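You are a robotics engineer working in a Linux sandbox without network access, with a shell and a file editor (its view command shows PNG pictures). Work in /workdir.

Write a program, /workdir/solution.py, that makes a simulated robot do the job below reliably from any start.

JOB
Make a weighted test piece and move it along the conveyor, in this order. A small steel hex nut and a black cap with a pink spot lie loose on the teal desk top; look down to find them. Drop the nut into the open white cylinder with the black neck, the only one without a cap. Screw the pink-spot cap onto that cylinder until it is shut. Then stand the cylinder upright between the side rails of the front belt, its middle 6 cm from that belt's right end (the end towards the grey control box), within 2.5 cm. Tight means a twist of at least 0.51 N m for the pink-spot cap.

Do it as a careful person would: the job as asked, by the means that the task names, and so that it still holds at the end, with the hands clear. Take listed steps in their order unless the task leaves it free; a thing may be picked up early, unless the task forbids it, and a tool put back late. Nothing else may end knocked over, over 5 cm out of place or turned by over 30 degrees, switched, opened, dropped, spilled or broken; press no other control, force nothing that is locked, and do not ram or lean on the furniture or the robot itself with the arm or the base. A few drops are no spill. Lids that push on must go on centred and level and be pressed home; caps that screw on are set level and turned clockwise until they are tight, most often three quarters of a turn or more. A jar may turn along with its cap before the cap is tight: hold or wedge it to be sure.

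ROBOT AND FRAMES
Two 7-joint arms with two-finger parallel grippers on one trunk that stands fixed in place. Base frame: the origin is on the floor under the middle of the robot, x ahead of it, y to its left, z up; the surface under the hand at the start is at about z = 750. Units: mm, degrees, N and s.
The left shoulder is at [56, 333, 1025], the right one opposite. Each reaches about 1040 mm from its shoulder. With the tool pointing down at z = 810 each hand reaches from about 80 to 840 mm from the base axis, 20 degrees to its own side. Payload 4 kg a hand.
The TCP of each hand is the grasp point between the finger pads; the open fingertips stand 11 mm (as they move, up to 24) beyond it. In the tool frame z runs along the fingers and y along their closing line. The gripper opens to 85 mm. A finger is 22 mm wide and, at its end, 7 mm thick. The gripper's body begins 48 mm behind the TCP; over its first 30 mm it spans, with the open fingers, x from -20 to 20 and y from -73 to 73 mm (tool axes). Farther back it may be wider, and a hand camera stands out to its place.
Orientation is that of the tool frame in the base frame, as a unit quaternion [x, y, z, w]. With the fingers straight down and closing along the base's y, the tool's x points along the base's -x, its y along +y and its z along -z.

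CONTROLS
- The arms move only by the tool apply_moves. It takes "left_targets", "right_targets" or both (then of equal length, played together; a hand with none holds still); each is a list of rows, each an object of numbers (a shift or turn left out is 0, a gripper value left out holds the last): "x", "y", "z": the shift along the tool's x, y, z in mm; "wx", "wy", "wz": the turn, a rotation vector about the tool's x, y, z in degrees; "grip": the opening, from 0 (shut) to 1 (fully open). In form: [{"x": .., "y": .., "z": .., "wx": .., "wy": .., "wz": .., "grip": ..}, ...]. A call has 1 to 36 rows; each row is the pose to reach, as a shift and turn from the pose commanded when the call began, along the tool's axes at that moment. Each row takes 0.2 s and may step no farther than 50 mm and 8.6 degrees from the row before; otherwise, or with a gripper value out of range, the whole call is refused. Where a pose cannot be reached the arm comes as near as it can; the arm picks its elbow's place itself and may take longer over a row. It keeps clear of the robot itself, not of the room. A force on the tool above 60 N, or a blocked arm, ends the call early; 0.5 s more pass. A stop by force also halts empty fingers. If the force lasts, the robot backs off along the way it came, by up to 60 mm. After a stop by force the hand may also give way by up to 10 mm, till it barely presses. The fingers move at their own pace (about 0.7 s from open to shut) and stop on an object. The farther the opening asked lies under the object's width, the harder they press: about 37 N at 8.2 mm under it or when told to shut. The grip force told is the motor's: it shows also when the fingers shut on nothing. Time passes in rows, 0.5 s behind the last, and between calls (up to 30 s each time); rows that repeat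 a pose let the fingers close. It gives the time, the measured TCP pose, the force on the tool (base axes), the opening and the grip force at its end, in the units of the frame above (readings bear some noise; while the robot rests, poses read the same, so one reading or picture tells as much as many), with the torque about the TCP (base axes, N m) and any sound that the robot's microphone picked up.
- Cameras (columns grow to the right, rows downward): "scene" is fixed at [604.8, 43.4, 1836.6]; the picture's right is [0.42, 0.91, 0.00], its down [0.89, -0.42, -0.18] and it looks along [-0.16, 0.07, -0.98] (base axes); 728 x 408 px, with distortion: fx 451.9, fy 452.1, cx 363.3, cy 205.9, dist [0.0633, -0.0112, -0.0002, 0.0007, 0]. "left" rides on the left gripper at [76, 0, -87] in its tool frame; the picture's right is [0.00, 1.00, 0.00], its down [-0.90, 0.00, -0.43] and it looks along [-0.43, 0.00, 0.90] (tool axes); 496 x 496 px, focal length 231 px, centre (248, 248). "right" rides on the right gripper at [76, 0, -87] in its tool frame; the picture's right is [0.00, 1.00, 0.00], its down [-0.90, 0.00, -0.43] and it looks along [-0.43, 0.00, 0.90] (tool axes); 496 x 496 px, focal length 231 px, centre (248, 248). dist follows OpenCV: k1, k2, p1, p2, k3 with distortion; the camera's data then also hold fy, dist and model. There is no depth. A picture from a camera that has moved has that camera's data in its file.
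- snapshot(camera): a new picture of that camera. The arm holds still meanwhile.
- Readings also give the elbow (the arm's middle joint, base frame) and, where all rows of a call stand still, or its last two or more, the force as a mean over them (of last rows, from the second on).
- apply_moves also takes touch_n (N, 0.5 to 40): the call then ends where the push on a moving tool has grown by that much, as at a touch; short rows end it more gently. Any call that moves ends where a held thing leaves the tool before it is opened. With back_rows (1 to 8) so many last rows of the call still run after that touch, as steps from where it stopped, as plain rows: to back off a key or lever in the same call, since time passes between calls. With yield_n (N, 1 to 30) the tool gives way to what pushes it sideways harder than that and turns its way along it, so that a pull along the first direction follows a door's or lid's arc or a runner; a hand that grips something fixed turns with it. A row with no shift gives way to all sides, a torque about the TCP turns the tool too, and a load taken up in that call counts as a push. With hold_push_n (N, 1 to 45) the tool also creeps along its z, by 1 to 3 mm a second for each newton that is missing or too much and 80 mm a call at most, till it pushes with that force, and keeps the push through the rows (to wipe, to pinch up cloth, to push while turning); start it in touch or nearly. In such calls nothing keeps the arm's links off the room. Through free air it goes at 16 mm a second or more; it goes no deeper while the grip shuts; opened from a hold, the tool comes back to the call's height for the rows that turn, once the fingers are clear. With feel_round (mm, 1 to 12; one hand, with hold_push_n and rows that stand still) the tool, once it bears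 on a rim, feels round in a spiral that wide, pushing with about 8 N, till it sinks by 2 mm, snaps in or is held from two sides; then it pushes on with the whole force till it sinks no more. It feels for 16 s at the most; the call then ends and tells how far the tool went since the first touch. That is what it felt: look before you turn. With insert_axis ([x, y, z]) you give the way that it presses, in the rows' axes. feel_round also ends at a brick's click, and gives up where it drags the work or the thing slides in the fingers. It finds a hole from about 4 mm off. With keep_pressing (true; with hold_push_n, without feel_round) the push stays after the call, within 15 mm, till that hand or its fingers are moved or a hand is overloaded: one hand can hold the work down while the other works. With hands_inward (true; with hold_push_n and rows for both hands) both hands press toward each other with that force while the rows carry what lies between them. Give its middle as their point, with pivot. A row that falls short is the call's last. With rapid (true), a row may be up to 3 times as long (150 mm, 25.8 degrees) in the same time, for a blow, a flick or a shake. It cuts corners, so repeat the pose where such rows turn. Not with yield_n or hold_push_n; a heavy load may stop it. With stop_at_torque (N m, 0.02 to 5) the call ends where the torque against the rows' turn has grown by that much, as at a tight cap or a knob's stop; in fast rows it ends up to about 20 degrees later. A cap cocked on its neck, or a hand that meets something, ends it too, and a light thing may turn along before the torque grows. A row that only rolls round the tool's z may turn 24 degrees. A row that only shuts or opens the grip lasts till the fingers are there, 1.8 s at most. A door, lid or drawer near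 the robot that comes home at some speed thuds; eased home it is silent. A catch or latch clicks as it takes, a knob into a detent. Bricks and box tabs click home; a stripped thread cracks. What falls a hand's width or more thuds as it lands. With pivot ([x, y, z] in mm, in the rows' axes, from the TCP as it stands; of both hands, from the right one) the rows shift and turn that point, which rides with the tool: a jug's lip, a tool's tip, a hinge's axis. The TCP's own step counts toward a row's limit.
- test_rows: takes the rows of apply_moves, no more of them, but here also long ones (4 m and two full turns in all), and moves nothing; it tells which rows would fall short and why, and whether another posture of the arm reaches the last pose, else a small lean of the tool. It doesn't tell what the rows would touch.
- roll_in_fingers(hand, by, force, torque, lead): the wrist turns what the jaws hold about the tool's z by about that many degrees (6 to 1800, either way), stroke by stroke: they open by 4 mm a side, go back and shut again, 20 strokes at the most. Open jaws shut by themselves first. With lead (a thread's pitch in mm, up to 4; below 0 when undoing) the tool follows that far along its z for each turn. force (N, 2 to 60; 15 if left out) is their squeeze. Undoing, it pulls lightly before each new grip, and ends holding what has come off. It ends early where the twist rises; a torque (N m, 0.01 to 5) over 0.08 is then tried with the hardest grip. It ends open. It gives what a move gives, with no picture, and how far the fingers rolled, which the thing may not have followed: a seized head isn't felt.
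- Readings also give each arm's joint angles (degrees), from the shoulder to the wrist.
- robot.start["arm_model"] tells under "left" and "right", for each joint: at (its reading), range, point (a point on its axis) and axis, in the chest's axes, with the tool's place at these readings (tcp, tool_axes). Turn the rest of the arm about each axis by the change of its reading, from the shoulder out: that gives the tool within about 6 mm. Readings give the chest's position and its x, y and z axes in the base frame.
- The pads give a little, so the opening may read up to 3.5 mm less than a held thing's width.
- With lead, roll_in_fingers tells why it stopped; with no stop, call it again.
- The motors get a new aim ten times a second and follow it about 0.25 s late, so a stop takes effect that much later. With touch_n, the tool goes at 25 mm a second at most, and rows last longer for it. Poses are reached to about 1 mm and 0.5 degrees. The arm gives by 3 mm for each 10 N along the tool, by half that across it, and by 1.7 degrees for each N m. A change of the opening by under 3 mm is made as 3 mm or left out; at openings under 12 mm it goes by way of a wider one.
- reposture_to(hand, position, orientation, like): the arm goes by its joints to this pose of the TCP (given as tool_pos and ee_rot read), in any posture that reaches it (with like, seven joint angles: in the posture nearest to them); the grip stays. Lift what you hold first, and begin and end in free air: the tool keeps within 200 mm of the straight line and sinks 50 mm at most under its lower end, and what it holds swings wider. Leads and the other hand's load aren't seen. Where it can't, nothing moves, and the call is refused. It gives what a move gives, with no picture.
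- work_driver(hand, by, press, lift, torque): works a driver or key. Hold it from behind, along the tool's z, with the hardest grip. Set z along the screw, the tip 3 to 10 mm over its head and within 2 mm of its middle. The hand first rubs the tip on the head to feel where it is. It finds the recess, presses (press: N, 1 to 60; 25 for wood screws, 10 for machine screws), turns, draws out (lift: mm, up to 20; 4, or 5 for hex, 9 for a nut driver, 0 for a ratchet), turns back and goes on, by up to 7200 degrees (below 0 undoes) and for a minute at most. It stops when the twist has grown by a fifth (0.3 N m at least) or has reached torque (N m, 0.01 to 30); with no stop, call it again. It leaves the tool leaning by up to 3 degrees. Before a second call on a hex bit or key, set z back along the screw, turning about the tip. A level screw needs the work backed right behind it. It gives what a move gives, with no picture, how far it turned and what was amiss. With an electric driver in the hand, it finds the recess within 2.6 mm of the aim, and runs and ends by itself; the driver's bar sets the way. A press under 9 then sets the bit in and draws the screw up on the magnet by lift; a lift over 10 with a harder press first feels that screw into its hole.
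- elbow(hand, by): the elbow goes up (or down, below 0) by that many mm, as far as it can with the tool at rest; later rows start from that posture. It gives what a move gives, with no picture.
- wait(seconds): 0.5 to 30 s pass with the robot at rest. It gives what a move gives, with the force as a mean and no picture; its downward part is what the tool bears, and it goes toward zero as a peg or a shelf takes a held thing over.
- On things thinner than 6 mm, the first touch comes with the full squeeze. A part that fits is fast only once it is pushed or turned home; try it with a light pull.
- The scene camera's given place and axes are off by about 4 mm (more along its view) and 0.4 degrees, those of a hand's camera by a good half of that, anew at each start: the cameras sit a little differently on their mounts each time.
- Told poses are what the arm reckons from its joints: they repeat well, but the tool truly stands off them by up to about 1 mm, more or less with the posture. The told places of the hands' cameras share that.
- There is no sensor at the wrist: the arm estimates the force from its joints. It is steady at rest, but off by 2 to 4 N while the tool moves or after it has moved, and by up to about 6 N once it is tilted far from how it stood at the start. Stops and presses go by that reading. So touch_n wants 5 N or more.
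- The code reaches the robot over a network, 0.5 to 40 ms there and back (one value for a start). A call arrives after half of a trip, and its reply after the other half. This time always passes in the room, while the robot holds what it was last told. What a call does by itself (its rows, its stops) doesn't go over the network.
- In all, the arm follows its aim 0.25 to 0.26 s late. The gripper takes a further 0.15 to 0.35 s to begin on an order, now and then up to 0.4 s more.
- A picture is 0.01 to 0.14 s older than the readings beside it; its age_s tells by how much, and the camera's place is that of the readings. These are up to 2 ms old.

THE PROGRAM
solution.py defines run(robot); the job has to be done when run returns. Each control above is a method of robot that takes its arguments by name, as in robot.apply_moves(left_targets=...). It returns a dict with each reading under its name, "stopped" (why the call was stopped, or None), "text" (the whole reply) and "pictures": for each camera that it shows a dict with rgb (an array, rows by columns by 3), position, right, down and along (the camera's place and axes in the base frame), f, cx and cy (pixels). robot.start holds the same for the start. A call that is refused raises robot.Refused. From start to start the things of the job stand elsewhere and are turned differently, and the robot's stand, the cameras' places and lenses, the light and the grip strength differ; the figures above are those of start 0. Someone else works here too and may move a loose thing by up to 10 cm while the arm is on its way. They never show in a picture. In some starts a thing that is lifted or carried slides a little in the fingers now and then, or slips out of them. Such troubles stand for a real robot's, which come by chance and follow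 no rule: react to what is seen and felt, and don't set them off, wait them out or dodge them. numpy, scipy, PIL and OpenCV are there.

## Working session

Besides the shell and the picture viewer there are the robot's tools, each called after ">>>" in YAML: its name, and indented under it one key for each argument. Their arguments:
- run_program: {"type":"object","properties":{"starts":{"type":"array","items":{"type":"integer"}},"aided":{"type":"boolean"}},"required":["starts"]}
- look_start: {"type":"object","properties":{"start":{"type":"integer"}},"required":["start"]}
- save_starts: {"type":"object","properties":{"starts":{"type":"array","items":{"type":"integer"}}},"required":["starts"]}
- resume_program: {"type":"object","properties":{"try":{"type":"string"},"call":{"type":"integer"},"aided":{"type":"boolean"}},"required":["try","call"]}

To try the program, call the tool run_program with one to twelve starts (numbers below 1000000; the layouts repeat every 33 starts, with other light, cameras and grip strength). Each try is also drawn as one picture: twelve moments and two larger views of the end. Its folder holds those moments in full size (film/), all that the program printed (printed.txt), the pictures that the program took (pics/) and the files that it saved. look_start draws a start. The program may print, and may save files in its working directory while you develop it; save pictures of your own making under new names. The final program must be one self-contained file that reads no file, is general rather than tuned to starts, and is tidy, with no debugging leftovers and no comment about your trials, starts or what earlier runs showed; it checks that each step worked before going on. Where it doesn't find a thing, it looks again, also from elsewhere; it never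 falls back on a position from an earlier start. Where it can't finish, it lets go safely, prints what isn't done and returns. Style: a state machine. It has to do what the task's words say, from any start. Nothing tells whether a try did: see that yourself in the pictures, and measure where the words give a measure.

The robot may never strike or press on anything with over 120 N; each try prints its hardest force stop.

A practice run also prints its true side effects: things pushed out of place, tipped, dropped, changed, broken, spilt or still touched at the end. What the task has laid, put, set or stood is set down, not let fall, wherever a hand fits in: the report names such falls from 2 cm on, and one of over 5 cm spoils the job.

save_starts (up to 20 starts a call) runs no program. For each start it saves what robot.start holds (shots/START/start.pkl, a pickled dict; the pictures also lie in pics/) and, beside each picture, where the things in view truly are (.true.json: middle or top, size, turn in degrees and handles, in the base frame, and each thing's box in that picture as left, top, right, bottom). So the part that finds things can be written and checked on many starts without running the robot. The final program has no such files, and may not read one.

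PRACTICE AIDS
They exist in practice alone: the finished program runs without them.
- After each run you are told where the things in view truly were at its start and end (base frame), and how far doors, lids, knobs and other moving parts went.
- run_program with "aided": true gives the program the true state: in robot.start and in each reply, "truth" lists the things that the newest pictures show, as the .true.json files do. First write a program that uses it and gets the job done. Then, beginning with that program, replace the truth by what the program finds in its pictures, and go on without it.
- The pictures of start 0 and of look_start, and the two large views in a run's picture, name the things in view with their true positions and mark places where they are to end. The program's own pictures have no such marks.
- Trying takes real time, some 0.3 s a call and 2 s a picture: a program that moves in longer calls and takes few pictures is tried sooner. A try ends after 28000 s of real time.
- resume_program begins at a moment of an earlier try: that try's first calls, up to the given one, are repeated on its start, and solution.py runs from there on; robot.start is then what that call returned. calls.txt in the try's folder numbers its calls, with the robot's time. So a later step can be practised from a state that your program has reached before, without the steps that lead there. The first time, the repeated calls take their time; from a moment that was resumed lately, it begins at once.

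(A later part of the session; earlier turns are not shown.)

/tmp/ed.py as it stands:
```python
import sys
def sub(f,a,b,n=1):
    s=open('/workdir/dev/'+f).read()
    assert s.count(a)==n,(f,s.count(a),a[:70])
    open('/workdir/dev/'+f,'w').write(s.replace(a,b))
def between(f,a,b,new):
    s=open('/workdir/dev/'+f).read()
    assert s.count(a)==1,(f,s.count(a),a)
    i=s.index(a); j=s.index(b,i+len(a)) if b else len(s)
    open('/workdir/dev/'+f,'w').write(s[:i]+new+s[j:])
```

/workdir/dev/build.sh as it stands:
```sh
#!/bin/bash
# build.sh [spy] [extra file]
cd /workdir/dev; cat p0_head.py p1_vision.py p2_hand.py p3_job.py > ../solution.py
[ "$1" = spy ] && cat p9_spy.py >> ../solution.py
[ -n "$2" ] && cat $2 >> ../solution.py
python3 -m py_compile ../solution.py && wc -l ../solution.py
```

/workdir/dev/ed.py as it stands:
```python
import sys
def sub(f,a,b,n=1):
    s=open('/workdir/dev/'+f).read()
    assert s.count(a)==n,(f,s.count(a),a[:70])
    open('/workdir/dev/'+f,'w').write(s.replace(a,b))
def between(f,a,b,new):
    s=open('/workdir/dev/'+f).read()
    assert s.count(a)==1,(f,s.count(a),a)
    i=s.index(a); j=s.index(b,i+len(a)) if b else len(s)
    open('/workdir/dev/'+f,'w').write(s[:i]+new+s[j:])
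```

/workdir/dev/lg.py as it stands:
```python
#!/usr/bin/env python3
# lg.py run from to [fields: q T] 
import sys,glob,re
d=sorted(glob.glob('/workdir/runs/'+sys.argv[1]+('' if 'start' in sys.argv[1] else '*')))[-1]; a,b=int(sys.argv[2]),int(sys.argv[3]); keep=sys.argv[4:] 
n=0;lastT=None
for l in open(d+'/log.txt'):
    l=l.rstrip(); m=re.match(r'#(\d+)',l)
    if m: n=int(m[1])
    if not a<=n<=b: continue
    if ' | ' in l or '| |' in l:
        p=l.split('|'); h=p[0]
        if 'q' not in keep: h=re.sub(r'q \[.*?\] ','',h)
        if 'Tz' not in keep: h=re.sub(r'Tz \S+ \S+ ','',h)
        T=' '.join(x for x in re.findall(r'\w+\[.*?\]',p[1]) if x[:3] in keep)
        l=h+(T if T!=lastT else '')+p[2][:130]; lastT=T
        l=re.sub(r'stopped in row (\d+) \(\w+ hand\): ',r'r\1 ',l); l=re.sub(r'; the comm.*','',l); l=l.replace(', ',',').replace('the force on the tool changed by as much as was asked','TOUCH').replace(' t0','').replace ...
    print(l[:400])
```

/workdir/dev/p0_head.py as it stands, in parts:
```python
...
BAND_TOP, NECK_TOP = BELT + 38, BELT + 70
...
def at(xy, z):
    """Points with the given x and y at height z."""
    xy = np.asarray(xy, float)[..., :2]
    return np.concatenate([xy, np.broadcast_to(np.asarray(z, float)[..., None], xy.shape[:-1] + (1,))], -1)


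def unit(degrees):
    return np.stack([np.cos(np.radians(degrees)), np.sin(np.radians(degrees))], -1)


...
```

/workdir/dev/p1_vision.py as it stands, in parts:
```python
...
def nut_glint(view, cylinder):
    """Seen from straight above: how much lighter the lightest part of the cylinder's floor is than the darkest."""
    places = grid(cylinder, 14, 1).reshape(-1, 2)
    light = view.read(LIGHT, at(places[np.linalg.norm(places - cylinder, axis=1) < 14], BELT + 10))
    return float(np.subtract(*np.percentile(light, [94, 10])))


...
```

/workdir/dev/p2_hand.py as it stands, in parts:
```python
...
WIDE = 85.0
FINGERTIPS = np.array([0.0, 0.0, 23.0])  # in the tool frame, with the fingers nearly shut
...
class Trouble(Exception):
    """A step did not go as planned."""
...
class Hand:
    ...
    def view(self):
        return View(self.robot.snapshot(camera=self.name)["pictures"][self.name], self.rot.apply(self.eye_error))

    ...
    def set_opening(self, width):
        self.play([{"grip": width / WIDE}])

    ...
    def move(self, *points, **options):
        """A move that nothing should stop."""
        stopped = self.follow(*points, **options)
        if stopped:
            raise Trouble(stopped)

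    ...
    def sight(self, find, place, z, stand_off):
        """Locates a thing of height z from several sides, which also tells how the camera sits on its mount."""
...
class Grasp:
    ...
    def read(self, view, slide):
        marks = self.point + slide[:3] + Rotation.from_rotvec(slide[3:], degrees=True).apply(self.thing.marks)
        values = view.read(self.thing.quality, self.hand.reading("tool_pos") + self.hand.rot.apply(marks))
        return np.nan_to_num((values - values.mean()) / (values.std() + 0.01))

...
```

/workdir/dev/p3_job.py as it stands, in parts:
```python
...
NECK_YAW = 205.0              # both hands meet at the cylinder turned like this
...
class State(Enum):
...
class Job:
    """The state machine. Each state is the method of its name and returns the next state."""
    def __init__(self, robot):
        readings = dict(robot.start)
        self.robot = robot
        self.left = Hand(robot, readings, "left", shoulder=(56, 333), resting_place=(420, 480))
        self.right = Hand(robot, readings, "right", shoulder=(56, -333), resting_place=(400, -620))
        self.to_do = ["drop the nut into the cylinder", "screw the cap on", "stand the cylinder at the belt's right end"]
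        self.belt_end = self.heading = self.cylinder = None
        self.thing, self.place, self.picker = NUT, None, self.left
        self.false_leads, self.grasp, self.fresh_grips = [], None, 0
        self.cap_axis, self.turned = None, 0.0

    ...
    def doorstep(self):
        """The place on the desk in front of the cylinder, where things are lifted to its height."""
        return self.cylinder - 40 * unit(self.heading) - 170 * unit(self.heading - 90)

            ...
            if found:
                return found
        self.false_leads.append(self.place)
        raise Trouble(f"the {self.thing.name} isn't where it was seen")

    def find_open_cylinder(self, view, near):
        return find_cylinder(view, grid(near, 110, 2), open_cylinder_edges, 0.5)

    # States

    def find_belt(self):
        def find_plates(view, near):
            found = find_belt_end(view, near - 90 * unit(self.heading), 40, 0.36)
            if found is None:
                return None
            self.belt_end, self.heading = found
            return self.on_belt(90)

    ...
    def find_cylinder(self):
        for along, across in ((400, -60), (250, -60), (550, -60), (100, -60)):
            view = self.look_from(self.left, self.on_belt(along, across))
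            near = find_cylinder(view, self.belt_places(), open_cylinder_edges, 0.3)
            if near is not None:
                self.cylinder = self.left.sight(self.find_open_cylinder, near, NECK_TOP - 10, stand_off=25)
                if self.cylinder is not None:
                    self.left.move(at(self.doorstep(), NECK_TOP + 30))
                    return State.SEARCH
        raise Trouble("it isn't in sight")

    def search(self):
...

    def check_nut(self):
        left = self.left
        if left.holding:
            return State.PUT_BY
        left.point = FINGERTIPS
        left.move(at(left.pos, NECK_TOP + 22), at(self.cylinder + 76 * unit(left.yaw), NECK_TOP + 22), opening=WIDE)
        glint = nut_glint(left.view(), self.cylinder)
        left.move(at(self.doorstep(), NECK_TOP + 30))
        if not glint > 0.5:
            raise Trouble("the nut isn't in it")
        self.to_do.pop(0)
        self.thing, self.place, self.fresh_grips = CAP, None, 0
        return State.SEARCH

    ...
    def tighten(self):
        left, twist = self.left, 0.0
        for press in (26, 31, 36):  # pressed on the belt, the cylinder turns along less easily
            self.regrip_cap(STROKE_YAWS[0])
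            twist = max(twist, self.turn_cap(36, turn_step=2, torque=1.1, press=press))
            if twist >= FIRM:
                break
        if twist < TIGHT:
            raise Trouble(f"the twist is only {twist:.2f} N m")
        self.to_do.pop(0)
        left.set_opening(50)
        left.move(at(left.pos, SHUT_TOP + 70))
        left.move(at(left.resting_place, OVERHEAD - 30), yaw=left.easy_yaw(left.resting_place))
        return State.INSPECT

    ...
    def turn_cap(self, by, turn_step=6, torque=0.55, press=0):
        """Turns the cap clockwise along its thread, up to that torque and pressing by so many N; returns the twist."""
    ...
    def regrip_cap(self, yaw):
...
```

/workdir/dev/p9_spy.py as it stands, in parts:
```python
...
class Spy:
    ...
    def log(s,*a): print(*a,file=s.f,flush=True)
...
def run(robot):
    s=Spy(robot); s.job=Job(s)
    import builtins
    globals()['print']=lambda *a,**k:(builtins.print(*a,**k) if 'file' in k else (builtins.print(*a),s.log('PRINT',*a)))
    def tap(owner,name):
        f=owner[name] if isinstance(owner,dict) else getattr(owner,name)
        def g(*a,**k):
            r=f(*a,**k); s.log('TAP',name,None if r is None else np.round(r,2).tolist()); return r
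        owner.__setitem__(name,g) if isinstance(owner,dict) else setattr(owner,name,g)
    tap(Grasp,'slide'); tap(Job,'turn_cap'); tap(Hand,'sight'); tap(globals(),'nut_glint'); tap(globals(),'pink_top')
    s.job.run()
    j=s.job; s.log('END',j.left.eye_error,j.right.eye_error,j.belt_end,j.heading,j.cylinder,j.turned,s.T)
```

>>> run_program:
  starts: [11,13,14,16,17,18]
  aided: true

```text
start 11: the program ran to its end; ended at 229 s after 134 calls; force stops 0; side effects: none; picture: runs/020_start11/film.png
truly, at the start (base frame, mm): nut middle [376.0, -161.0, 754.0], turned 32.0 degrees; pink-topped cylinder middle [600.0, 289.0, 864.0], turned -90.0 degrees; front belt right end top [598.0, -130.0, 829.0], turned -90.0 degrees; front drive wheel middle [590.0, -166.0, 801.0], turned to 0.0 degrees (shut 0.0, open 360.0); pink-spot cap middle [420.0, -70.0, 756.0], turned -90.0 degrees; sensor lead middle [584.0, -178.0, 759.0]; speed table note middle [519.0, -271.0, 751.0], its own corners [[466.0, -221.0, 750.0], [466.0, -321.0, 750.0], [571.0, -321.0, 750.0], [571.0, -221.0, 750.0]], 100% lying open; front belt selector middle [496.0, -372.0, 802.0], turned to 0.0 degrees (shut -45.0, open 45.0); control lead middle [679.0, -187.0, 788.0]; power switch middle [559.0, -360.0, 796.0], turned to 11.0 degrees (shut -11.0, open 11.0); pin note middle [611.0, -261.0, 750.0], its own corners [[587.0, -220.0, 750.0], [606.0, -308.0, 750.0], [636.0, -301.0, 750.0], [617.0, -213.0, 750.0]], 100% lying open
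truly, at the end (base frame, mm): nut middle [597.0, -127.0, 837.0], turned 58.0 degrees; pink-topped cylinder middle [597.0, -128.0, 864.0], turned -112.0 degrees; front belt right end top [598.0, -130.0, 829.0], turned -90.0 degrees; pink-spot cap middle [597.0, -128.0, 896.0], turned 62.0 degrees; front drive wheel middle [590.0, -166.0, 801.0], turned to 0.0 degrees (shut 0.0, open 360.0); sensor lead middle [584.0, -178.0, 759.0]; control lead middle [679.0, -187.0, 788.0]; speed table note middle [519.0, -271.0, 751.0], its own corners [[466.0, -221.0, 750.0], [466.0, -321.0, 750.0], [571.0, -321.0, 750.0], [571.0, -221.0, 750.0]], 100% lying open; power switch middle [559.0, -360.0, 796.0], turned to 11.0 degrees (shut -11.0, open 11.0); pin note middle [611.0, -261.0, 750.0], its own corners [[587.0, -220.0, 750.0], [606.0, -308.0, 750.0], [636.0, -301.0, 750.0], [617.0, -213.0, 750.0]], 100% lying open; front belt selector middle [496.0, -372.0, 802.0], turned to 0.0 degrees (shut -45.0, open 45.0); front idler wheel middle [591.0, 309.0, 801.0], turned to 0.0 degrees (shut 0.0, open 360.0); wiring list middle [757.0, -256.0, 750.0], turned -87.0 degrees; rear drive wheel middle [843.0, -154.0, 801.0], turned to 0.0 degrees (shut 0.0, open 360.0); jog button middle [559.0, -485.0, 794.0], slid to -0.0 (shut 0.0, open 3.0); mains cord middle [675.0, -428.0, 757.0]
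truly, parts that move: front drive wheel turns from 0 (shut) to 360 (open) degrees: 0 at the start, 0 to 0 on the way, 0 at the end; front belt selector turns from -45 (shut) to 45 (open) degrees: 0 at the start, 0 to 0 on the way, 0 at the end; power switch turns from -11 (shut) to 11 (open) degrees: 11 at the start, 11 to 11 on the way, 11 at the end; front idler wheel turns from 0 (shut) to 360 (open) degrees: 0 at the start, 0 to 0 on the way, 0 at the end; rear drive wheel turns from 0 (shut) to 360 (open) degrees: 0 at the start, 0 to 0 on the way, 0 at the end; rear belt selector turns from -45 (shut) to 45 (open) degrees: 0 at the start, 0 to 0 on the way, 0 at the end; jog button slides from 0 (shut) to 3 (open) mm: -0 at the start, -0 to -0 on the way, -0 at the end; mode dial turns from 0 (shut) to 60 (open) degrees: 0 at the start, 0 to 0 on the way, 0 at the end
Trouble while bringing to the cylinder: stopped in row 11 (left hand): the held thing left the tool; the commanded pose is now the measured one.
The test piece is made and stands at the belt's right end.

start 13: the program ran to its end; ended at 262 s after 144 calls; force stops 0; side effects: none; picture: runs/020_start13/film.png
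truly, at the start (base frame, mm): nut middle [280.0, -255.0, 754.0], turned 51.0 degrees; pink-topped cylinder middle [650.0, 239.0, 864.0], turned -90.0 degrees; front belt right end top [648.0, -180.0, 829.0], turned -90.0 degrees; front idler wheel middle [641.0, 259.0, 801.0], turned to 0.0 degrees (shut 0.0, open 360.0); pink-spot cap middle [470.0, -120.0, 756.0], turned -90.0 degrees
truly, at the end (base frame, mm): nut middle [642.0, -176.0, 837.0], turned -154.0 degrees; pink-topped cylinder middle [643.0, -178.0, 864.0], turned -120.0 degrees; pink-spot cap middle [643.0, -178.0, 896.0], turned 47.0 degrees; front drive wheel middle [640.0, -216.0, 801.0], turned to 0.0 degrees (shut 0.0, open 360.0); sensor lead middle [634.0, -228.0, 759.0]; control lead middle [729.0, -237.0, 788.0]; speed table note middle [569.0, -321.0, 751.0], its own corners [[516.0, -271.0, 750.0], [516.0, -371.0, 750.0], [621.0, -371.0, 750.0], [621.0, -271.0, 750.0]], 100% lying open; pin note middle [661.0, -311.0, 750.0], its own corners [[637.0, -270.0, 750.0], [656.0, -358.0, 750.0], [686.0, -351.0, 750.0], [667.0, -263.0, 750.0]], 100% lying open; front belt selector middle [546.0, -422.0, 802.0], turned to 0.0 degrees (shut -45.0, open 45.0); wiring list middle [807.0, -306.0, 750.0], turned -87.0 degrees; rear drive wheel middle [893.0, -204.0, 801.0], turned to 0.0 degrees (shut 0.0, open 360.0); jog button middle [609.0, -535.0, 794.0], slid to -0.0 (shut 0.0, open 3.0); mains cord middle [724.0, -478.0, 757.0]; front idler wheel middle [641.0, 259.0, 801.0], turned to 0.0 degrees (shut 0.0, open 360.0); black laptop middle [803.0, -478.0, 760.0], turned -80.0 degrees; laptop lid middle [936.0, -455.0, 885.0], turned to 100.9 degrees (shut 0.0, open 135.0)
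truly, parts that move: front idler wheel turns from 0 (shut) to 360 (open) degrees: 0 at the start, 0 to 0 on the way, 0 at the end; front drive wheel turns from 0 (shut) to 360 (open) degrees: 0 at the start, 0 to 0 on the way, 0 at the end; power switch turns from -11 (shut) to 11 (open) degrees: 11 at the start, 11 to 11 on the way, 11 at the end; front belt selector turns from -45 (shut) to 45 (open) degrees: 0 at the start, 0 to 0 on the way, 0 at the end; rear belt selector turns from -45 (shut) to 45 (open) degrees: 0 at the start, 0 to 0 on the way, 0 at the end; jog button slides from 0 (shut) to 3 (open) mm: -0 at the start, -0 to -0 on the way, -0 at the end; laptop lid turns from 0 (shut) to 135 (open) degrees: 100.9 at the start, 100.9 to 100.9 on the way, 100.9 at the end; speed dial turns from 0 (shut) to 180 (open) degrees: 90 at the start, 90 to 90 on the way, 90 at the end
Trouble while bringing to the cylinder: stopped in row 12 (left hand): the held thing left the tool; the commanded pose is now the measured one.
The test piece is made and stands at the belt's right end.

start 14: the program ran to its end; ended at 224 s after 122 calls; force stops 0; side effects: none; picture: runs/020_start14/film.png
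truly, at the start (base frame, mm): nut middle [410.0, -247.0, 754.0], turned -91.0 degrees; pink-topped cylinder middle [650.0, 289.0, 864.0], turned -90.0 degrees; front belt right end top [648.0, -130.0, 829.0], turned -90.0 degrees; pink-spot cap middle [470.0, -70.0, 756.0], turned -90.0 degrees; front idler wheel middle [641.0, 309.0, 801.0], turned to 0.0 degrees (shut 0.0, open 360.0)
truly, at the end (base frame, mm): nut middle [647.0, -130.0, 837.0], turned 17.0 degrees; pink-topped cylinder middle [647.0, -129.0, 864.0], turned -113.0 degrees; front belt right end top [648.0, -130.0, 829.0], turned -90.0 degrees; pink-spot cap middle [647.0, -129.0, 896.0], turned 46.0 degrees; front drive wheel middle [640.0, -166.0, 801.0], turned to 0.0 degrees (shut 0.0, open 360.0); sensor lead middle [634.0, -178.0, 759.0]; control lead middle [729.0, -187.0, 788.0]; speed table note middle [569.0, -271.0, 751.0], its own corners [[516.0, -221.0, 750.0], [516.0, -321.0, 750.0], [621.0, -321.0, 750.0], [621.0, -221.0, 750.0]], 100% lying open; power switch middle [609.0, -360.0, 796.0], turned to 11.0 degrees (shut -11.0, open 11.0); pin note middle [661.0, -261.0, 750.0], its own corners [[637.0, -220.0, 750.0], [656.0, -308.0, 750.0], [686.0, -301.0, 750.0], [667.0, -213.0, 750.0]], 100% lying open; front belt selector middle [546.0, -372.0, 802.0], turned to 0.0 degrees (shut -45.0, open 45.0); rear belt selector middle [546.0, -438.0, 802.0], turned to 0.0 degrees (shut -45.0, open 45.0); wiring list middle [807.0, -256.0, 750.0], turned -87.0 degrees; rear drive wheel middle [893.0, -154.0, 801.0], turned to 0.0 degrees (shut 0.0, open 360.0); front idler wheel middle [641.0, 309.0, 801.0], turned to 0.0 degrees (shut 0.0, open 360.0); jog button middle [609.0, -485.0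, 794.0], slid to -0.0 (shut 0.0, open 3.0)
truly, parts that move: front idler wheel turns from 0 (shut) to 360 (open) degrees: 0 at the start, 0 to 0 on the way, 0 at the end; front drive wheel turns from 0 (shut) to 360 (open) degrees: 0 at the start, 0 to 0 on the way, 0 at the end; power switch turns from -11 (shut) to 11 (open) degrees: 11 at the start, 11 to 11 on the way, 11 at the end; front belt selector turns from -45 (shut) to 45 (open) degrees: 0 at the start, 0 to 0 on the way, 0 at the end; rear belt selector turns from -45 (shut) to 45 (open) degrees: 0 at the start, 0 to 0 on the way, 0 at the end; jog button slides from 0 (shut) to 3 (open) mm: -0 at the start, -0 to -0 on the way, -0 at the end; rear drive wheel turns from 0 (shut) to 360 (open) degrees: 0 at the start, 0 to 0 on the way, 0 at the end; mode dial turns from 0 (shut) to 60 (open) degrees: 0 at the start, 0 to 0 on the way, 0 at the end
The test piece is made and stands at the belt's right end.

start 16: the program ran to its end; ended at 214 s after 123 calls; force stops 0; side effects: none; picture: runs/020_start16/film.png
truly, at the start (base frame, mm): nut middle [295.0, -31.0, 754.0], turned -141.0 degrees; pink-topped cylinder middle [600.0, 289.0, 864.0], turned -90.0 degrees; front belt right end top [598.0, -130.0, 829.0], turned -90.0 degrees; pink-spot cap middle [420.0, -70.0, 756.0], turned -90.0 degrees; front drive wheel middle [590.0, -166.0, 801.0], turned to 0.0 degrees (shut 0.0, open 360.0)
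truly, at the end (base frame, mm): nut middle [600.0, -126.0, 837.0], turned -129.0 degrees; pink-topped cylinder middle [599.0, -127.0, 864.0], turned -112.0 degrees; front belt right end top [598.0, -130.0, 829.0], turned -90.0 degrees; pink-spot cap middle [599.0, -127.0, 896.0], turned 54.0 degrees; front drive wheel middle [590.0, -166.0, 801.0], turned to 0.0 degrees (shut 0.0, open 360.0); sensor lead middle [584.0, -178.0, 759.0]; control lead middle [679.0, -187.0, 788.0]; speed table note middle [519.0, -271.0, 751.0], its own corners [[466.0, -221.0, 750.0], [466.0, -321.0, 750.0], [571.0, -321.0, 750.0], [571.0, -221.0, 750.0]], 100% lying open; power switch middle [559.0, -360.0, 796.0], turned to 11.0 degrees (shut -11.0, open 11.0); pin note middle [611.0, -261.0, 750.0], its own corners [[587.0, -220.0, 750.0], [606.0, -308.0, 750.0], [636.0, -301.0, 750.0], [617.0, -213.0, 750.0]], 100% lying open; front belt selector middle [496.0, -372.0, 802.0], turned to 0.0 degrees (shut -45.0, open 45.0); rear belt selector middle [496.0, -438.0, 802.0], turned to 0.0 degrees (shut -45.0, open 45.0); front idler wheel middle [591.0, 309.0, 801.0], turned to 0.0 degrees (shut 0.0, open 360.0); wiring list middle [757.0, -256.0, 750.0], turned -87.0 degrees; rear drive wheel middle [843.0, -154.0, 801.0], turned to 0.0 degrees (shut 0.0, open 360.0); jog button middle [559.0, -485.0, 794.0], slid to -0.0 (shut 0.0, open 3.0)
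truly, parts that move: front drive wheel turns from 0 (shut) to 360 (open) degrees: 0 at the start, 0 to 0 on the way, 0 at the end; front idler wheel turns from 0 (shut) to 360 (open) degrees: 0 at the start, 0 to 0 on the way, 0 at the end; power switch turns from -11 (shut) to 11 (open) degrees: 11 at the start, 11 to 11 on the way, 11 at the end; front belt selector turns from -45 (shut) to 45 (open) degrees: 0 at the start, 0 to 0 on the way, 0 at the end; rear belt selector turns from -45 (shut) to 45 (open) degrees: 0 at the start, 0 to 0 on the way, 0 at the end; jog button slides from 0 (shut) to 3 (open) mm: -0 at the start, -0 to -0 on the way, -0 at the end; rear drive wheel turns from 0 (shut) to 360 (open) degrees: 0 at the start, 0 to 0 on the way, 0 at the end; mode dial turns from 0 (shut) to 60 (open) degrees: 0 at the start, 0 to 0 on the way, 0 at the end
The test piece is made and stands at the belt's right end.

start 17: the program ran to its end; ended at 243 s after 127 calls; force stops 0; side effects: none; picture: runs/020_start17/film.png
truly, at the start (base frame, mm): nut middle [344.0, -181.0, 754.0], turned -86.0 degrees; pink-topped cylinder middle [600.0, 339.0, 864.0], turned -90.0 degrees; front belt right end top [598.0, -80.0, 829.0], turned -90.0 degrees; front drive wheel middle [590.0, -116.0, 801.0], turned to 0.0 degrees (shut 0.0, open 360.0); pink-spot cap middle [420.0, -20.0, 756.0], turned -90.0 degrees; sensor lead middle [584.0, -128.0, 759.0]; speed table note middle [519.0, -221.0, 751.0], its own corners [[466.0, -171.0, 750.0], [466.0, -271.0, 750.0], [571.0, -271.0, 750.0], [571.0, -171.0, 750.0]], 100% lying open; front belt selector middle [496.0, -322.0, 802.0], turned to 0.0 degrees (shut -45.0, open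 45.0); control lead middle [679.0, -137.0, 788.0]; power switch middle [559.0, -310.0, 796.0], turned to 11.0 degrees (shut -11.0, open 11.0); pin note middle [611.0, -211.0, 750.0], its own corners [[587.0, -170.0, 750.0], [606.0, -258.0, 750.0], [636.0, -251.0, 750.0], [617.0, -163.0, 750.0]], 100% lying open; rear belt selector middle [496.0, -388.0, 802.0], turned to 0.0 degrees (shut -45.0, open 45.0)
truly, at the end (base frame, mm): pink-topped cylinder middle [597.0, -78.0, 864.0], turned -113.0 degrees; front belt right end top [598.0, -80.0, 829.0], turned -90.0 degrees; pink-spot cap middle [597.0, -78.0, 896.0], turned 54.0 degrees; front drive wheel middle [590.0, -116.0, 801.0], turned to 0.0 degrees (shut 0.0, open 360.0); sensor lead middle [584.0, -128.0, 759.0]; control lead middle [679.0, -137.0, 788.0]; speed table note middle [519.0, -221.0, 751.0], its own corners [[466.0, -171.0, 750.0], [466.0, -271.0, 750.0], [571.0, -271.0, 750.0], [571.0, -171.0, 750.0]], 100% lying open; pin note middle [611.0, -211.0, 750.0], its own corners [[587.0, -170.0, 750.0], [606.0, -258.0, 750.0], [636.0, -251.0, 750.0], [617.0, -163.0, 750.0]], 100% lying open; front idler wheel middle [591.0, 359.0, 801.0], turned to 0.0 degrees (shut 0.0, open 360.0); wiring list middle [757.0, -206.0, 750.0], turned -87.0 degrees; rear drive wheel middle [843.0, -104.0, 801.0], turned to 0.0 degrees (shut 0.0, open 360.0); mains cord middle [675.0, -378.0, 757.0]; reset button middle [559.0, -470.0, 794.0], slid to -0.0 (shut 0.0, open 3.0); black laptop middle [753.0, -378.0, 760.0], turned -80.0 degrees; laptop lid middle [886.0, -354.0, 885.0], turned to 100.9 degrees (shut 0.0, open 135.0); sealed antistatic sachet middle [886.0, -204.0, 753.0], turned -81.0 degrees
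truly, parts that move: front drive wheel turns from 0 (shut) to 360 (open) degrees: 0 at the start, 0 to 0 on the way, 0 at the end; front belt selector turns from -45 (shut) to 45 (open) degrees: 0 at the start, 0 to 0 on the way, 0 at the end; power switch turns from -11 (shut) to 11 (open) degrees: 11 at the start, 11 to 11 on the way, 11 at the end; rear belt selector turns from -45 (shut) to 45 (open) degrees: 0 at the start, 0 to 0 on the way, 0 at the end; jog button slides from 0 (shut) to 3 (open) mm: -0 at the start, -0 to -0 on the way, -0 at the end; laptop lid turns from 0 (shut) to 135 (open) degrees: 100.9 at the start, 100.9 to 100.9 on the way, 100.9 at the end; front idler wheel turns from 0 (shut) to 360 (open) degrees: 0 at the start, 0 to 0 on the way, 0 at the end; rear drive wheel turns from 0 (shut) to 360 (open) degrees: 0 at the start, 0 to 0 on the way, 0 at the end
The test piece is made and stands at the belt's right end.

start 18: the program ran to its end; ended at 234 s after 123 calls; force stops 0; side effects: none; picture: runs/020_start18/film.png
truly, at the start (base frame, mm): nut middle [461.0, 10.0, 754.0], turned 175.0 degrees; pink-topped cylinder middle [600.0, 339.0, 864.0], turned -90.0 degrees; front belt right end top [598.0, -80.0, 829.0], turned -90.0 degrees; pink-spot cap middle [420.0, -20.0, 756.0], turned -90.0 degrees; front drive wheel middle [590.0, -116.0, 801.0], turned to 0.0 degrees (shut 0.0, open 360.0); sensor lead middle [584.0, -128.0, 759.0]; front idler wheel middle [591.0, 359.0, 801.0], turned to 0.0 degrees (shut 0.0, open 360.0); speed table note middle [519.0, -221.0, 751.0], its own corners [[466.0, -171.0, 750.0], [466.0, -271.0, 750.0], [571.0, -271.0, 750.0], [571.0, -171.0, 750.0]],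 100% lying open; front belt selector middle [496.0, -322.0, 802.0], turned to 0.0 degrees (shut -45.0, open 45.0); control lead middle [679.0, -137.0, 788.0]
truly, at the end (base frame, mm): nut middle [595.0, -79.0, 837.0], turned 178.0 degrees; pink-topped cylinder middle [594.0, -80.0, 864.0], turned -116.0 degrees; pink-spot cap middle [594.0, -80.0, 896.0], turned 51.0 degrees; front drive wheel middle [590.0, -116.0, 801.0], turned to 0.0 degrees (shut 0.0, open 360.0); sensor lead middle [584.0, -128.0, 759.0]; control lead middle [679.0, -137.0, 788.0]; speed table note middle [519.0, -221.0, 751.0], its own corners [[466.0, -171.0, 750.0], [466.0, -271.0, 750.0], [571.0, -271.0, 750.0], [571.0, -171.0, 750.0]], 100% lying open; power switch middle [559.0, -310.0, 796.0], turned to 11.0 degrees (shut -11.0, open 11.0); pin note middle [611.0, -211.0, 750.0], its own corners [[587.0, -170.0, 750.0], [606.0, -258.0, 750.0], [636.0, -251.0, 750.0], [617.0, -163.0, 750.0]], 100% lying open; front belt selector middle [496.0, -322.0, 802.0], turned to 0.0 degrees (shut -45.0, open 45.0); front idler wheel middle [591.0, 359.0, 801.0], turned to 0.0 degrees (shut 0.0, open 360.0); rear belt selector middle [496.0, -388.0, 802.0], turned to 0.0 degrees (shut -45.0, open 45.0); wiring list middle [757.0, -206.0, 750.0], turned -87.0 degrees; rear drive wheel middle [843.0, -104.0, 801.0], turned to 0.0 degrees (shut 0.0, open 360.0); mains cord middle [675.0, -378.0, 757.0]; speed dial middle [496.0, -454.0, 802.0], turned to 90.0 degrees (shut 0.0, open 180.0)
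truly, parts that move: front drive wheel turns from 0 (shut) to 360 (open) degrees: 0 at the start, 0 to 0 on the way, 0 at the end; front idler wheel turns from 0 (shut) to 360 (open) degrees: 0 at the start, 0 to 0 on the way, 0 at the end; front belt selector turns from -45 (shut) to 45 (open) degrees: 0 at the start, 0 to 0 on the way, 0 at the end; power switch turns from -11 (shut) to 11 (open) degrees: 11 at the start, 11 to 11 on the way, 11 at the end; rear belt selector turns from -45 (shut) to 45 (open) degrees: 0 at the start, 0 to 0 on the way, 0 at the end; jog button slides from 0 (shut) to 3 (open) mm: -0 at the start, -0 to -0 on the way, -0 at the end; rear drive wheel turns from 0 (shut) to 360 (open) degrees: 0 at the start, 0 to 0 on the way, 0 at the end; speed dial turns from 0 (shut) to 180 (open) degrees: 90 at the start, 90 to 90 on the way, 90 at the end
The test piece is made and stands at the belt's right end.
```

```bash
cd /workdir; sed -i 's/np.round(r,2)/np.round(np.array(r,float),2)/' dev/p9_spy.py; dev/sum.py 020 | sed -E 's/sight [^;]*; //; s/; pink_top.*//'; grep -h -B2 "left the tool" runs/020*/log.txt runs/015_start9/log.txt | grep -v PRINT | cut -c1-60,130-175
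```

```text
== 020_start11
slide [-0.62,0.0,-0.43,0.0,0.0,0.0] [0.24,0.67,1.04,0.0,-0.3,1.08] ; nut_glint 1.99 ; turn_cap -0.05 0.16 -0.11 0.55 0.86 
 drop [599.8, 289.0, 898.5] [600, 289, 903, 85, 1] [600, 289, 864, -90, 0] -> [600, 289, 837, 80, 0] [600, 289, 864, -90, 0]
 set [600.4, 288.7, 890.7] [601, 289, 898, -12, 0] [601, 289, 864, -90, 0] 
  END [ 1.5 -1.4 1.1] [-0.2 2.3 -2.0] [ 596.3 -189.8] 90.0 [ 595.1 -129.6] 290.5  REL 264 [598.0, -130.0, 829.0, -90.0, 0] [597.0, -128.0, 864.0, -112.0, 0]
== 020_start13
slide [0.49,0.0,0.34,0.0,0.0,0.0] [0.09,-0.26,-0.21,0.0,-0.77,-0.2] ; nut_glint 1.76 ; turn_cap 0.01 -0.0 -0.15 0.55 0.7 0.74 0.86 
 drop [649.4, 238.5, 897.9] [650, 239, 902, 146, 1] [650, 239, 864, -90, 0] -> [647, 241, 837, -106, 180] [650, 239, 864, -90, 0]
 set [649.9, 238.2, 892.0] [651, 239, 898, -21, 0] [651, 239, 864, -90, 0] 
  END [ 4.5 -0.2 4.3] [-1.9 -1.2 0.2] [ 644.4 -237.9] 90.0 [ 639.8 -180.3] 361.4  REL 262 [648.0, -180.0, 829.0, -90.0, 0] [643.0, -178.0, 864.0, -120.0, 0]
== 020_start14
slide [0.0,0.0,0.0,0.0,0.0,0.0] [-0.16,0.8,-0.95,0.0,0.09,0.13] ; nut_glint 1.79 ; turn_cap 0.11 0.1 -0.12 0.55 0.74 0.86 
 drop [649.9, 288.5, 897.5] [649, 288, 902, 24, 1] [650, 289, 864, -90, 0] -> [650, 288, 837, 40, 0] [650, 289, 864, -90, 0]
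 set [651.0, 288.7, 892.9] [650, 288, 898, -27, 1] [651, 288, 864, -90, 0] 
  END [ 0.4 -2.1 0.2 ] [ 1.7 1.5 -5.6] [ 648.7 -188.6] 91.0 [ 646.1 -129.2] 326.7  REL 264 [648.0, -130.0, 829.0, -90.0, 0] [647.0, -129.0, 864.0, -113.0, 0]
== 020_start16
slide [0.27,0.0,0.19,0.0,0.0,0.0] [0.66,-0.28,-0.4,0.0,-0.16,-0.51] ; nut_glint 1.97 ; turn_cap 0.0 -0.01 0.18 0.55 0.82 
 drop [599.9, 288.7, 897.9] [600, 289, 902, -94, 0] [600, 289, 864, -90, 0] -> [600, 290, 837, -106, 0] [600, 289, 864, -90, 0]
 set [600.3, 288.9, 892.4] [600, 289, 898, -20, 0] [600, 289, 864, -90, 0] 
  END [0.5 1.0 1.9 ] [ 1.0 2.5 -6.0 ] [ 596.0 -189.0] 90.0 [ 596.8 -129.8] 314.0  REL 264 [598.0, -130.0, 829.0, -90.0, 0] [599.0, -127.0, 864.0, -112.0, 0]
== 020_start17
slide [0.62,0.0,0.43,0.0,0.0,0.0] [0.3,-0.02,0.32,0.0,0.8,-0.4] ; nut_glint 2.2 ; turn_cap -0.04 0.06 -0.05 0.55 0.68 0.64 0.43 
 drop [600.0, 339.8, 896.8] [600, 339, 901, -36, 0] [600, 339, 864, -90, 0] -> [604, 332, 841, 45, 90] [600, 338, 864, -90, 0]
 set [600.2, 339.0, 891.3] [601, 339, 898, -21, 0] [601, 339, 864, -90, 0] 
  END [1.0 2.3 2.9] [ 0.8 2.3 -0.2] [ 595.6 -136.8] 90.0 [596.2 -75.4] 384.4  REL 262 [598.0, -80.0, 829.0, -90.0, 0] [597.0, -78.0, 864.0, -113.0, 0]
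== 020_start18
slide [0.21,0.0,0.15,0.0,0.0,0.0] [0.07,-0.43,0.04,0.0,0.02,-0.15] ; nut_glint 1.86 ; turn_cap 0.01 0.12 0.28 0.55 0.3 0.88 
 drop [599.2, 340.2, 898.0] [600, 340, 902, -155, 0] [600, 339, 864, -90, 0] -> [600, 340, 837, -155, 0] [600, 339, 864, -90, 0]
 set [598.3, 339.8, 898.7] [600, 339, 905, -20, 1] [600, 339, 864, -90, 1] felt
  END [ 1.6 1.2 -0.6] [0.7 0.1 1.2] [ 595.6 -136.7 ] 90.0 [594.2 -77.7 ] 327.3  REL 263 [598.0, -80.0, 829.0, -90.0, 0] [594.0, -80.0, 864.0, -116.0, 0]
#34 SNAP d12_pick_left
#35 55.9 pick aL [375.9, -158.8, 770.0] y154 t0 F [-1, -1, -6, -159, 774, 34, 1] cap[420, -70, 756, -90, 0
#36 58.6 bring aL [430.6, 250.3, 770.1] y205 t-0 F [0, 0, 0]3, 754, 79, 0] cap[420, -70, 756, -90, 0] cyl[
--
#34 SNAP d12_pick_left
#35 57.8 pick aL [278.2, -254.8, 770.5] y170 t0 F [-1, 0, -1255, 774, 49, 1] cap[470, -120, 756, -90, 0] c
#36 60.5 bring aL [449.0, 130.6, 769.0] y199 t-0 F [0, -2, 22, 754, 72, 0] cap[470, -120, 756, -90, 0] cyl
--
#36 63.4 pick aL [231.6, -243.9, 753.7] y162 t0 F [2, -1, -1-243, 754, 101, 0] cap[420, -70, 756, -90, 0] 
#37 64.6 pick aL [230.5, -243.2, 769.7] y162 t0 F [2, 1, -2]242, 774, 101, 0] cap[420, -70, 756, -90, 0] c
#38 66.7 bring aL [342.6, 31.3, 771.2] y186 t-0 F [0, 0, 0] 7, 754, 118, 0] cap[420, -70, 756, -90, 0] cyl
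```

```bash
cd /workdir; dev/lg.py 020_start17 93 114 Tz cap cyl | cut -c1-150; echo;  dev/lg.py 020_start18 96 108 Tz cap cyl | cut -c1-150
```

```text
#93 156.0 tighten aL [600.2,337.9,889.7] y250 F [0,-2,0] Tz 0.09 -0.14 o 37.2 30 cap[600,337,896,60,0] cyl[600,337,864,-111,0]
#94 157.9 tighten aL [600.8,337.8,889.3] y250 F [-9,-1,30] Tz 0.13 -0.16 o 37.2 31 cap[601,337,896,60,0] cyl[601,337,864,-111,0]
#95 165.1 tighten aL [603.7,338.0,883.8] y216 F [-2,-2,21] Tz 0.84 -0.82 o 37.2 31 cap[602,336,896,52,0] cyl[602,336,864,-114,0]
#96 167.0 tighten aL [601.6,338.7,888.0] y215 F [2,-1,1] Tz 0.67 -1.06 o 37.2 30 cap[600,337,900,52,1] cyl[600,338,868,-114,1]
TAP turn_cap 0.68
#97 168.1 tighten aL [600.5,337.6,889.7] y214 t-1 F [0,-2,0] Tz 0.05 -0.36 o 50.0 0 cap[600,338,896,54,0] cyl[600,338,864,-113,0]
#98 169.6 tighten aL [600.1,338.4,890.0] y250 F [-1,-4,0] Tz 0.02 -0.38 o 50.0 0 cap[600,337,896,54,0] cyl[600,337,864,-113,0]
#99 171.4 tighten aL [600.7,338.5,890.6] y250 F [-1,-2,0] Tz 0.13 -0.46 o 37.2 31 
#100 173.5 tighten aL [601.7,338.2,889.9] y250 F [-12,-3,36] Tz 0.11 -0.41 o 37.2 31 cap[601,337,896,54,0] cyl[601,337,864,-113,0]
#101 181.0 tighten aL [604.6,338.1,881.5] y215 F [-1,-4,21] Tz 0.73 -1.08 o 37.2 31 cap[602,336,896,52,0] cyl[602,336,864,-114,0]
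#102 183.1 tighten aL [601.6,339.1,886.9] y215 F [2,0,0] Tz 0.68 -0.89 o 37.2 31 cap[600,337,901,52,1] cyl[599,338,869,-114,1]
TAP turn_cap 0.64
#103 184.2 tighten aL [600.6,338.7,890.0] y214 t-1 F [0,-1,0] Tz 0.05 -0.22 o 50.0 0 cap[600,337,896,54,0] cyl[600,337,864,-113,0]
#104 185.8 tighten aL [600.8,337.7,889.6] y250 F [1,-2,-1] Tz 0.11 -0.21 o 50.0 0 
#105 187.4 tighten aL [600.8,337.7,889.6] y250 F [-1,-1,0] Tz 0.02 -0.25 o 37.2 30 cap[601,337,896,54,0] cyl[601,337,864,-113,0]
#106 189.9 tighten aL [602.2,337.8,888.9] y250 F [-10,-3,42] Tz 0.06 -0.25 o 37.2 31 cap[602,337,896,54,0] cyl[602,337,864,-113,0]
#107 196.2 tighten aL [604.4,337.5,878.0] y215 F [-2,-1,22] Tz 0.6 -0.58 o 37.2 31 cap[603,336,896,52,0] cyl[603,336,864,-114,0]
#108 198.7 tighten aL [601.7,339.1,885.2] y215 F [4,1,-1] Tz 0.25 -0.63 o 37.2 31 cap[600,337,903,53,1] cyl[600,338,871,-113,1]
TAP turn_cap 0.43
#109 200.7 tighten aL [602.1,339.5,883.4] y215 F [-1,-2,0] Tz 0.11 0.05 o 50.0 0 cap[600,338,896,54,0] cyl[600,338,864,-113,0]
#110 202.0 tighten aL [601.5,336.5,978.1] y214 F [0,-2,1] Tz 0.05 -0.03 o 50.0 0 cap[600,337,896,54,0] cyl[600,337,864,-113,0]
#111 204.4 tighten aL [421.4,480.4,1038.6] y202 F [0,-1,-1] Tz -0.02 -0.2 o 50.0 0 cap[600,337,896,54,0] cyl[600,338,864,-113,0]
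#112 205.9 inspect aR [600.1,339.1,827.9] y204 t84 F [0,0,4] Tz -0.02 -0.26 o 38.0 28 cap[601,338,896,54,0] cyl[601,338,864,-113,0]
#113 207.9 inspect aR [600.2,339.1,827.4] y204 t84 F [0,1,-1] Tz -0.02 -0.35 o 84.8 0 
#114 209.2 inspect aR [554.1,318.3,836.7] y204 t84 F [0,0,0] Tz -0.02 -0.16 o 84.8 0 

#96 172.8 tighten aL [601.5,341.3,886.8] y215 F [1,0,22] Tz 0.47 -0.2 o 36.8 30 cap[602,340,896,64,0] cyl[602,340,864,-103,0]
#97 174.7 tighten aL [600.0,342.8,889.4] y215 F [3,2,-2] Tz 0.15 -0.13 o 36.8 30 cap[600,342,899,63,1] cyl[600,342,867,-104,1]
TAP turn_cap 0.3
#98 176.7 tighten aL [601.1,342.8,889.1] y215 F [1,2,-1] Tz 0.0 0.09 o 50.0 0 cap[602,341,896,64,1] cyl[602,341,864,-103,1]
#99 178.2 tighten aL [595.4,339.3,890.9] y249 F [1,1,-2] Tz -0.01 0.16 o 50.0 0 
#100 178.9 tighten aL [597.6,341.9,889.9] y250 F [2,2,0] Tz 0.04 0.17 o 50.0 0 
#101 180.1 tighten aL [599.0,341.7,890.9] y250 F [4,3,0] Tz -0.02 0.41 o 37.2 30 cap[600,342,896,64,1] cyl[600,342,864,-103,1]
#102 182.2 tighten aL [600.0,341.3,890.2] y250 F [-5,1,35] Tz -0.05 0.5 o 37.2 30 cap[601,342,896,64,0] cyl[601,342,864,-103,1]
#103 188.4 tighten aL [601.7,341.6,883.3] y216 F [0,1,25] Tz 0.81 -0.4 o 37.2 32 cap[603,341,896,55,0] cyl[603,341,864,-111,0]
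#104 190.6 tighten aL [600.0,342.2,888.3] y215 F [6,2,-4] Tz 0.76 -0.21 o 37.2 31 cap[601,342,901,55,1] cyl[601,342,869,-112,0]
TAP turn_cap 0.88
#105 192.8 tighten aL [601.0,342.1,887.6] y216 F [1,2,0] Tz 0.19 0.15 o 50.0 0 cap[603,342,896,57,1] cyl[603,341,864,-111,1]
#106 193.9 tighten aL [598.9,341.1,973.7] y214 t-1 F [1,1,-2] Tz -0.13 0.24 o 50.0 0 
#107 196.4 tighten aL [420.6,479.9,1040.8] y202 F [1,2,0] Tz 0.0 0.19 o 50.0 0 cap[603,342,896,57,1] cyl[603,342,865,-111,1]
#108 197.9 inspect aR [599.5,341.9,827.8] y204 t84 F [1,-1,7] Tz 0.01 0.19 o 38.0 27 cap[603,342,896,57,0] cyl[603,342,864,-111,0]
```

```bash
cd /workdir
python3 - <<'E'
s=open('/workdir/dev/p9_spy.py').read()
s=s.replace("    s.job.run()\n","    globals().get('body',Job.run)(s.job)\n")
open('/workdir/dev/p9_spy.py','w').write(s)
E
cat > dev/x_tight.py <<'E'

def body(j):
    j.cap_axis=j.cylinder=np.array([600.2,338.5])
    for press in (0,0,0,6,6,12,12,18):
        j.regrip_cap(250); j.turn_cap(36,turn_step=2,torque=1.1,press=press)
    j.left.set_opening(50)
E
dev/build.sh spy x_tight.py; dev/lg.py 020_start17 86 92 Tz cap cyl | cut -c1-170
```

```text
998 ../solution.py
#86 141.4 screw aL [600.4,338.1,890.0] y160 F [0,-3,2] Tz 0.01 -0.41 o 37.2 30 cap[601,338,896,114,0] cyl[601,338,864,-90,0]
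TAP turn_cap -0.05
#87 142.5 screw aL [600.1,338.2,889.6] y160 F [-1,-2,1] Tz 0.0 -0.39 o 50.0 0 
#88 145.4 screw aL [599.4,338.2,889.9] y250 F [-1,0,0] Tz -0.03 -0.36 o 50.0 0 
#89 147.1 screw aL [600.0,338.0,890.4] y250 F [2,-3,0] Tz 0.11 -0.4 o 37.2 30 cap[600,338,896,114,0] cyl[600,338,864,-90,0]
#90 151.0 screw aL [600.0,337.5,889.9] y195 F [1,-2,1] Tz 0.17 -0.23 o 37.2 31 cap[600,337,896,59,0] cyl[600,337,864,-111,0] r11 the torque grew by the amount asked
TAP turn_cap 0.55
#91 152.1 tighten aL [600.0,337.6,889.9] y195 F [1,-1,0] Tz 0.11 -0.18 o 50.0 0 cap[600,337,896,60,0] cyl[600,337,864,-111,0]
#92 154.2 tighten aL [600.3,337.4,890.1] y250 F [0,-1,0] Tz 0.04 -0.13 o 50.4 0 
```

>>> resume_program:
  try: "020_start17"
  call: 89
  aided: true

```text
start 17: the program ran to its end; ended at 232 s after 42 calls; force stops 0; side effects: cylinder is still touched; picture: runs/021_start17/film.png
truly, at the start (base frame, mm): nut middle [344.0, -181.0, 754.0], turned -86.0 degrees; pink-topped cylinder middle [600.0, 339.0, 864.0], turned -90.0 degrees; front belt right end top [598.0, -80.0, 829.0], turned -90.0 degrees; front drive wheel middle [590.0, -116.0, 801.0], turned to 0.0 degrees (shut 0.0, open 360.0); pink-spot cap middle [420.0, -20.0, 756.0], turned -90.0 degrees; sensor lead middle [584.0, -128.0, 759.0]; speed table note middle [519.0, -221.0, 751.0], its own corners [[466.0, -171.0, 750.0], [466.0, -271.0, 750.0], [571.0, -271.0, 750.0], [571.0, -171.0, 750.0]], 100% lying open; front belt selector middle [496.0, -322.0, 802.0], turned to 0.0 degrees (shut -45.0, open 45.0); control lead middle [679.0, -137.0, 788.0]; power switch middle [559.0, -310.0, 796.0], turned to 11.0 degrees (shut -11.0, open 11.0); pin note middle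 [611.0, -211.0, 750.0], its own corners [[587.0, -170.0, 750.0], [606.0, -258.0, 750.0], [636.0, -251.0, 750.0], [617.0, -163.0, 750.0]], 100% lying open; rear belt selector middle [496.0, -388.0, 802.0], turned to 0.0 degrees (shut -45.0, open 45.0)
truly, at the end (base frame, mm): nut middle [595.0, 339.0, 841.0], turned -99.0 degrees; pink-topped cylinder middle [602.0, 337.0, 864.0], turned 125.0 degrees; front belt right end top [598.0, -80.0, 829.0], turned -90.0 degrees; pink-spot cap middle [602.0, 337.0, 896.0], turned -75.0 degrees; rear idler wheel middle [843.0, 368.0, 801.0], turned to 0.0 degrees (shut 0.0, open 360.0)
truly, parts that move: front drive wheel turns from 0 (shut) to 360 (open) degrees: 0 at the start, 0 to 0 on the way, 0 at the end; front belt selector turns from -45 (shut) to 45 (open) degrees: 0 at the start, 0 to 0 on the way, 0 at the end; power switch turns from -11 (shut) to 11 (open) degrees: 11 at the start, 11 to 11 on the way, 11 at the end; rear belt selector turns from -45 (shut) to 45 (open) degrees: 0 at the start, 0 to 0 on the way, 0 at the end; jog button slides from 0 (shut) to 3 (open) mm: -0 at the start, -0 to -0 on the way, -0 at the end; laptop lid turns from 0 (shut) to 135 (open) degrees: 100.9 at the start, 100.9 to 100.9 on the way, 100.9 at the end; mode dial turns from 0 (shut) to 60 (open) degrees: 0 at the start, 0 to 0 on the way, 0 at the end; emergency stop button slides from 0 (shut) to 6 (open) mm: 0 at the start, 0 to 0 on the way, 0 at the end
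```

```bash
cd /workdir; cat > dev/tw.py <<'E'
#!/usr/bin/env python3
import sys,glob,re,ast
L=open(sorted(glob.glob('/workdir/runs/'+sys.argv[1]+'*'))[-1]+'/log.txt').read().split('\n'); seat=int(sys.argv[2])
T=lambda l,n:ast.literal_eval(re.search(n+r'(\[.*?\])',l)[1])
for i,l in enumerate(L):
    if l.startswith('TAP turn_cap'):
        n=L[i+1]; c,y=T(n,'cap'),T(n,'cyl'); print(l[13:],'z',re.search(r'\[.*?\]',L[i-1])[0],'cyl',y[3],'REL',(seat-c[3]+y[3])%360)
E
chmod +x dev/tw.py; dev/tw.py 021 69
```

```text
0.48 z [600.4, 337.7, 890.1] cyl -93 REL 255
0.94 z [600.1, 337.6, 889.7] cyl -112 REL 268
1.1 z [600.4, 337.7, 890.3] cyl -115 REL 269
0.73 z [600.1, 338.3, 890.5] cyl -148 REL 269
0.9 z [602.0, 338.9, 890.2] cyl -173 REL 270
0.58 z [602.4, 338.8, 890.0] cyl 160 REL 269
0.42 z [600.7, 338.5, 889.9] cyl 136 REL 270
1.1 z [603.1, 338.9, 888.9] cyl 125 REL 269
```

```bash
cd /workdir; cat > /tmp/e4.py <<'E'
exec(open('/workdir/dev/ed.py').read())
sub('p3_job.py','for press in (26, 31, 36):','for press in (0, 0, 0, 15, 20):')
sub('p3_job.py','self.turn_cap(36, turn_step=2, torque=1.1, press=press)','self.turn_cap(36, turn_step=2, torque=1.05, press=press)')
sub('p3_job.py','''                    self.left.move(at(self.doorstep(), NECK_TOP + 30))
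                    return State.SEARCH''','''                    self.empty_glint = self.peer_into_cylinder()
                    return State.SEARCH''')
between('p3_job.py','    def check_nut(self)','        self.to_do.pop(0)','''    def check_nut(self):
        if self.left.holding:
            return State.PUT_BY
        if not self.peer_into_cylinder() > self.empty_glint + 0.35:
            raise Trouble("the nut isn't in it")
''')
sub('p3_job.py','''    # States
''','''    def peer_into_cylinder(self):
        """Passes the left hand's camera straight over the mouth; returns how much glints inside."""
        left = self.left
        left.point = FINGERTIPS
        left.move(at(left.pos, NECK_TOP + 22), at(self.cylinder + 76 * unit(NECK_YAW), NECK_TOP + 22),
                  yaw=NECK_YAW, opening=WIDE)
        glint = nut_glint(left.view(), self.cylinder)
        left.move(at(self.doorstep(), NECK_TOP + 30))
        return glint

    # States
''')
sub('p3_job.py','self.belt_end = self.heading = self.cylinder = None','self.belt_end = self.heading = self.cylinder = self.empty_glint = None')
E
python3 /tmp/e4.py && dev/build.sh spy
```

```text
997 ../solution.py
```

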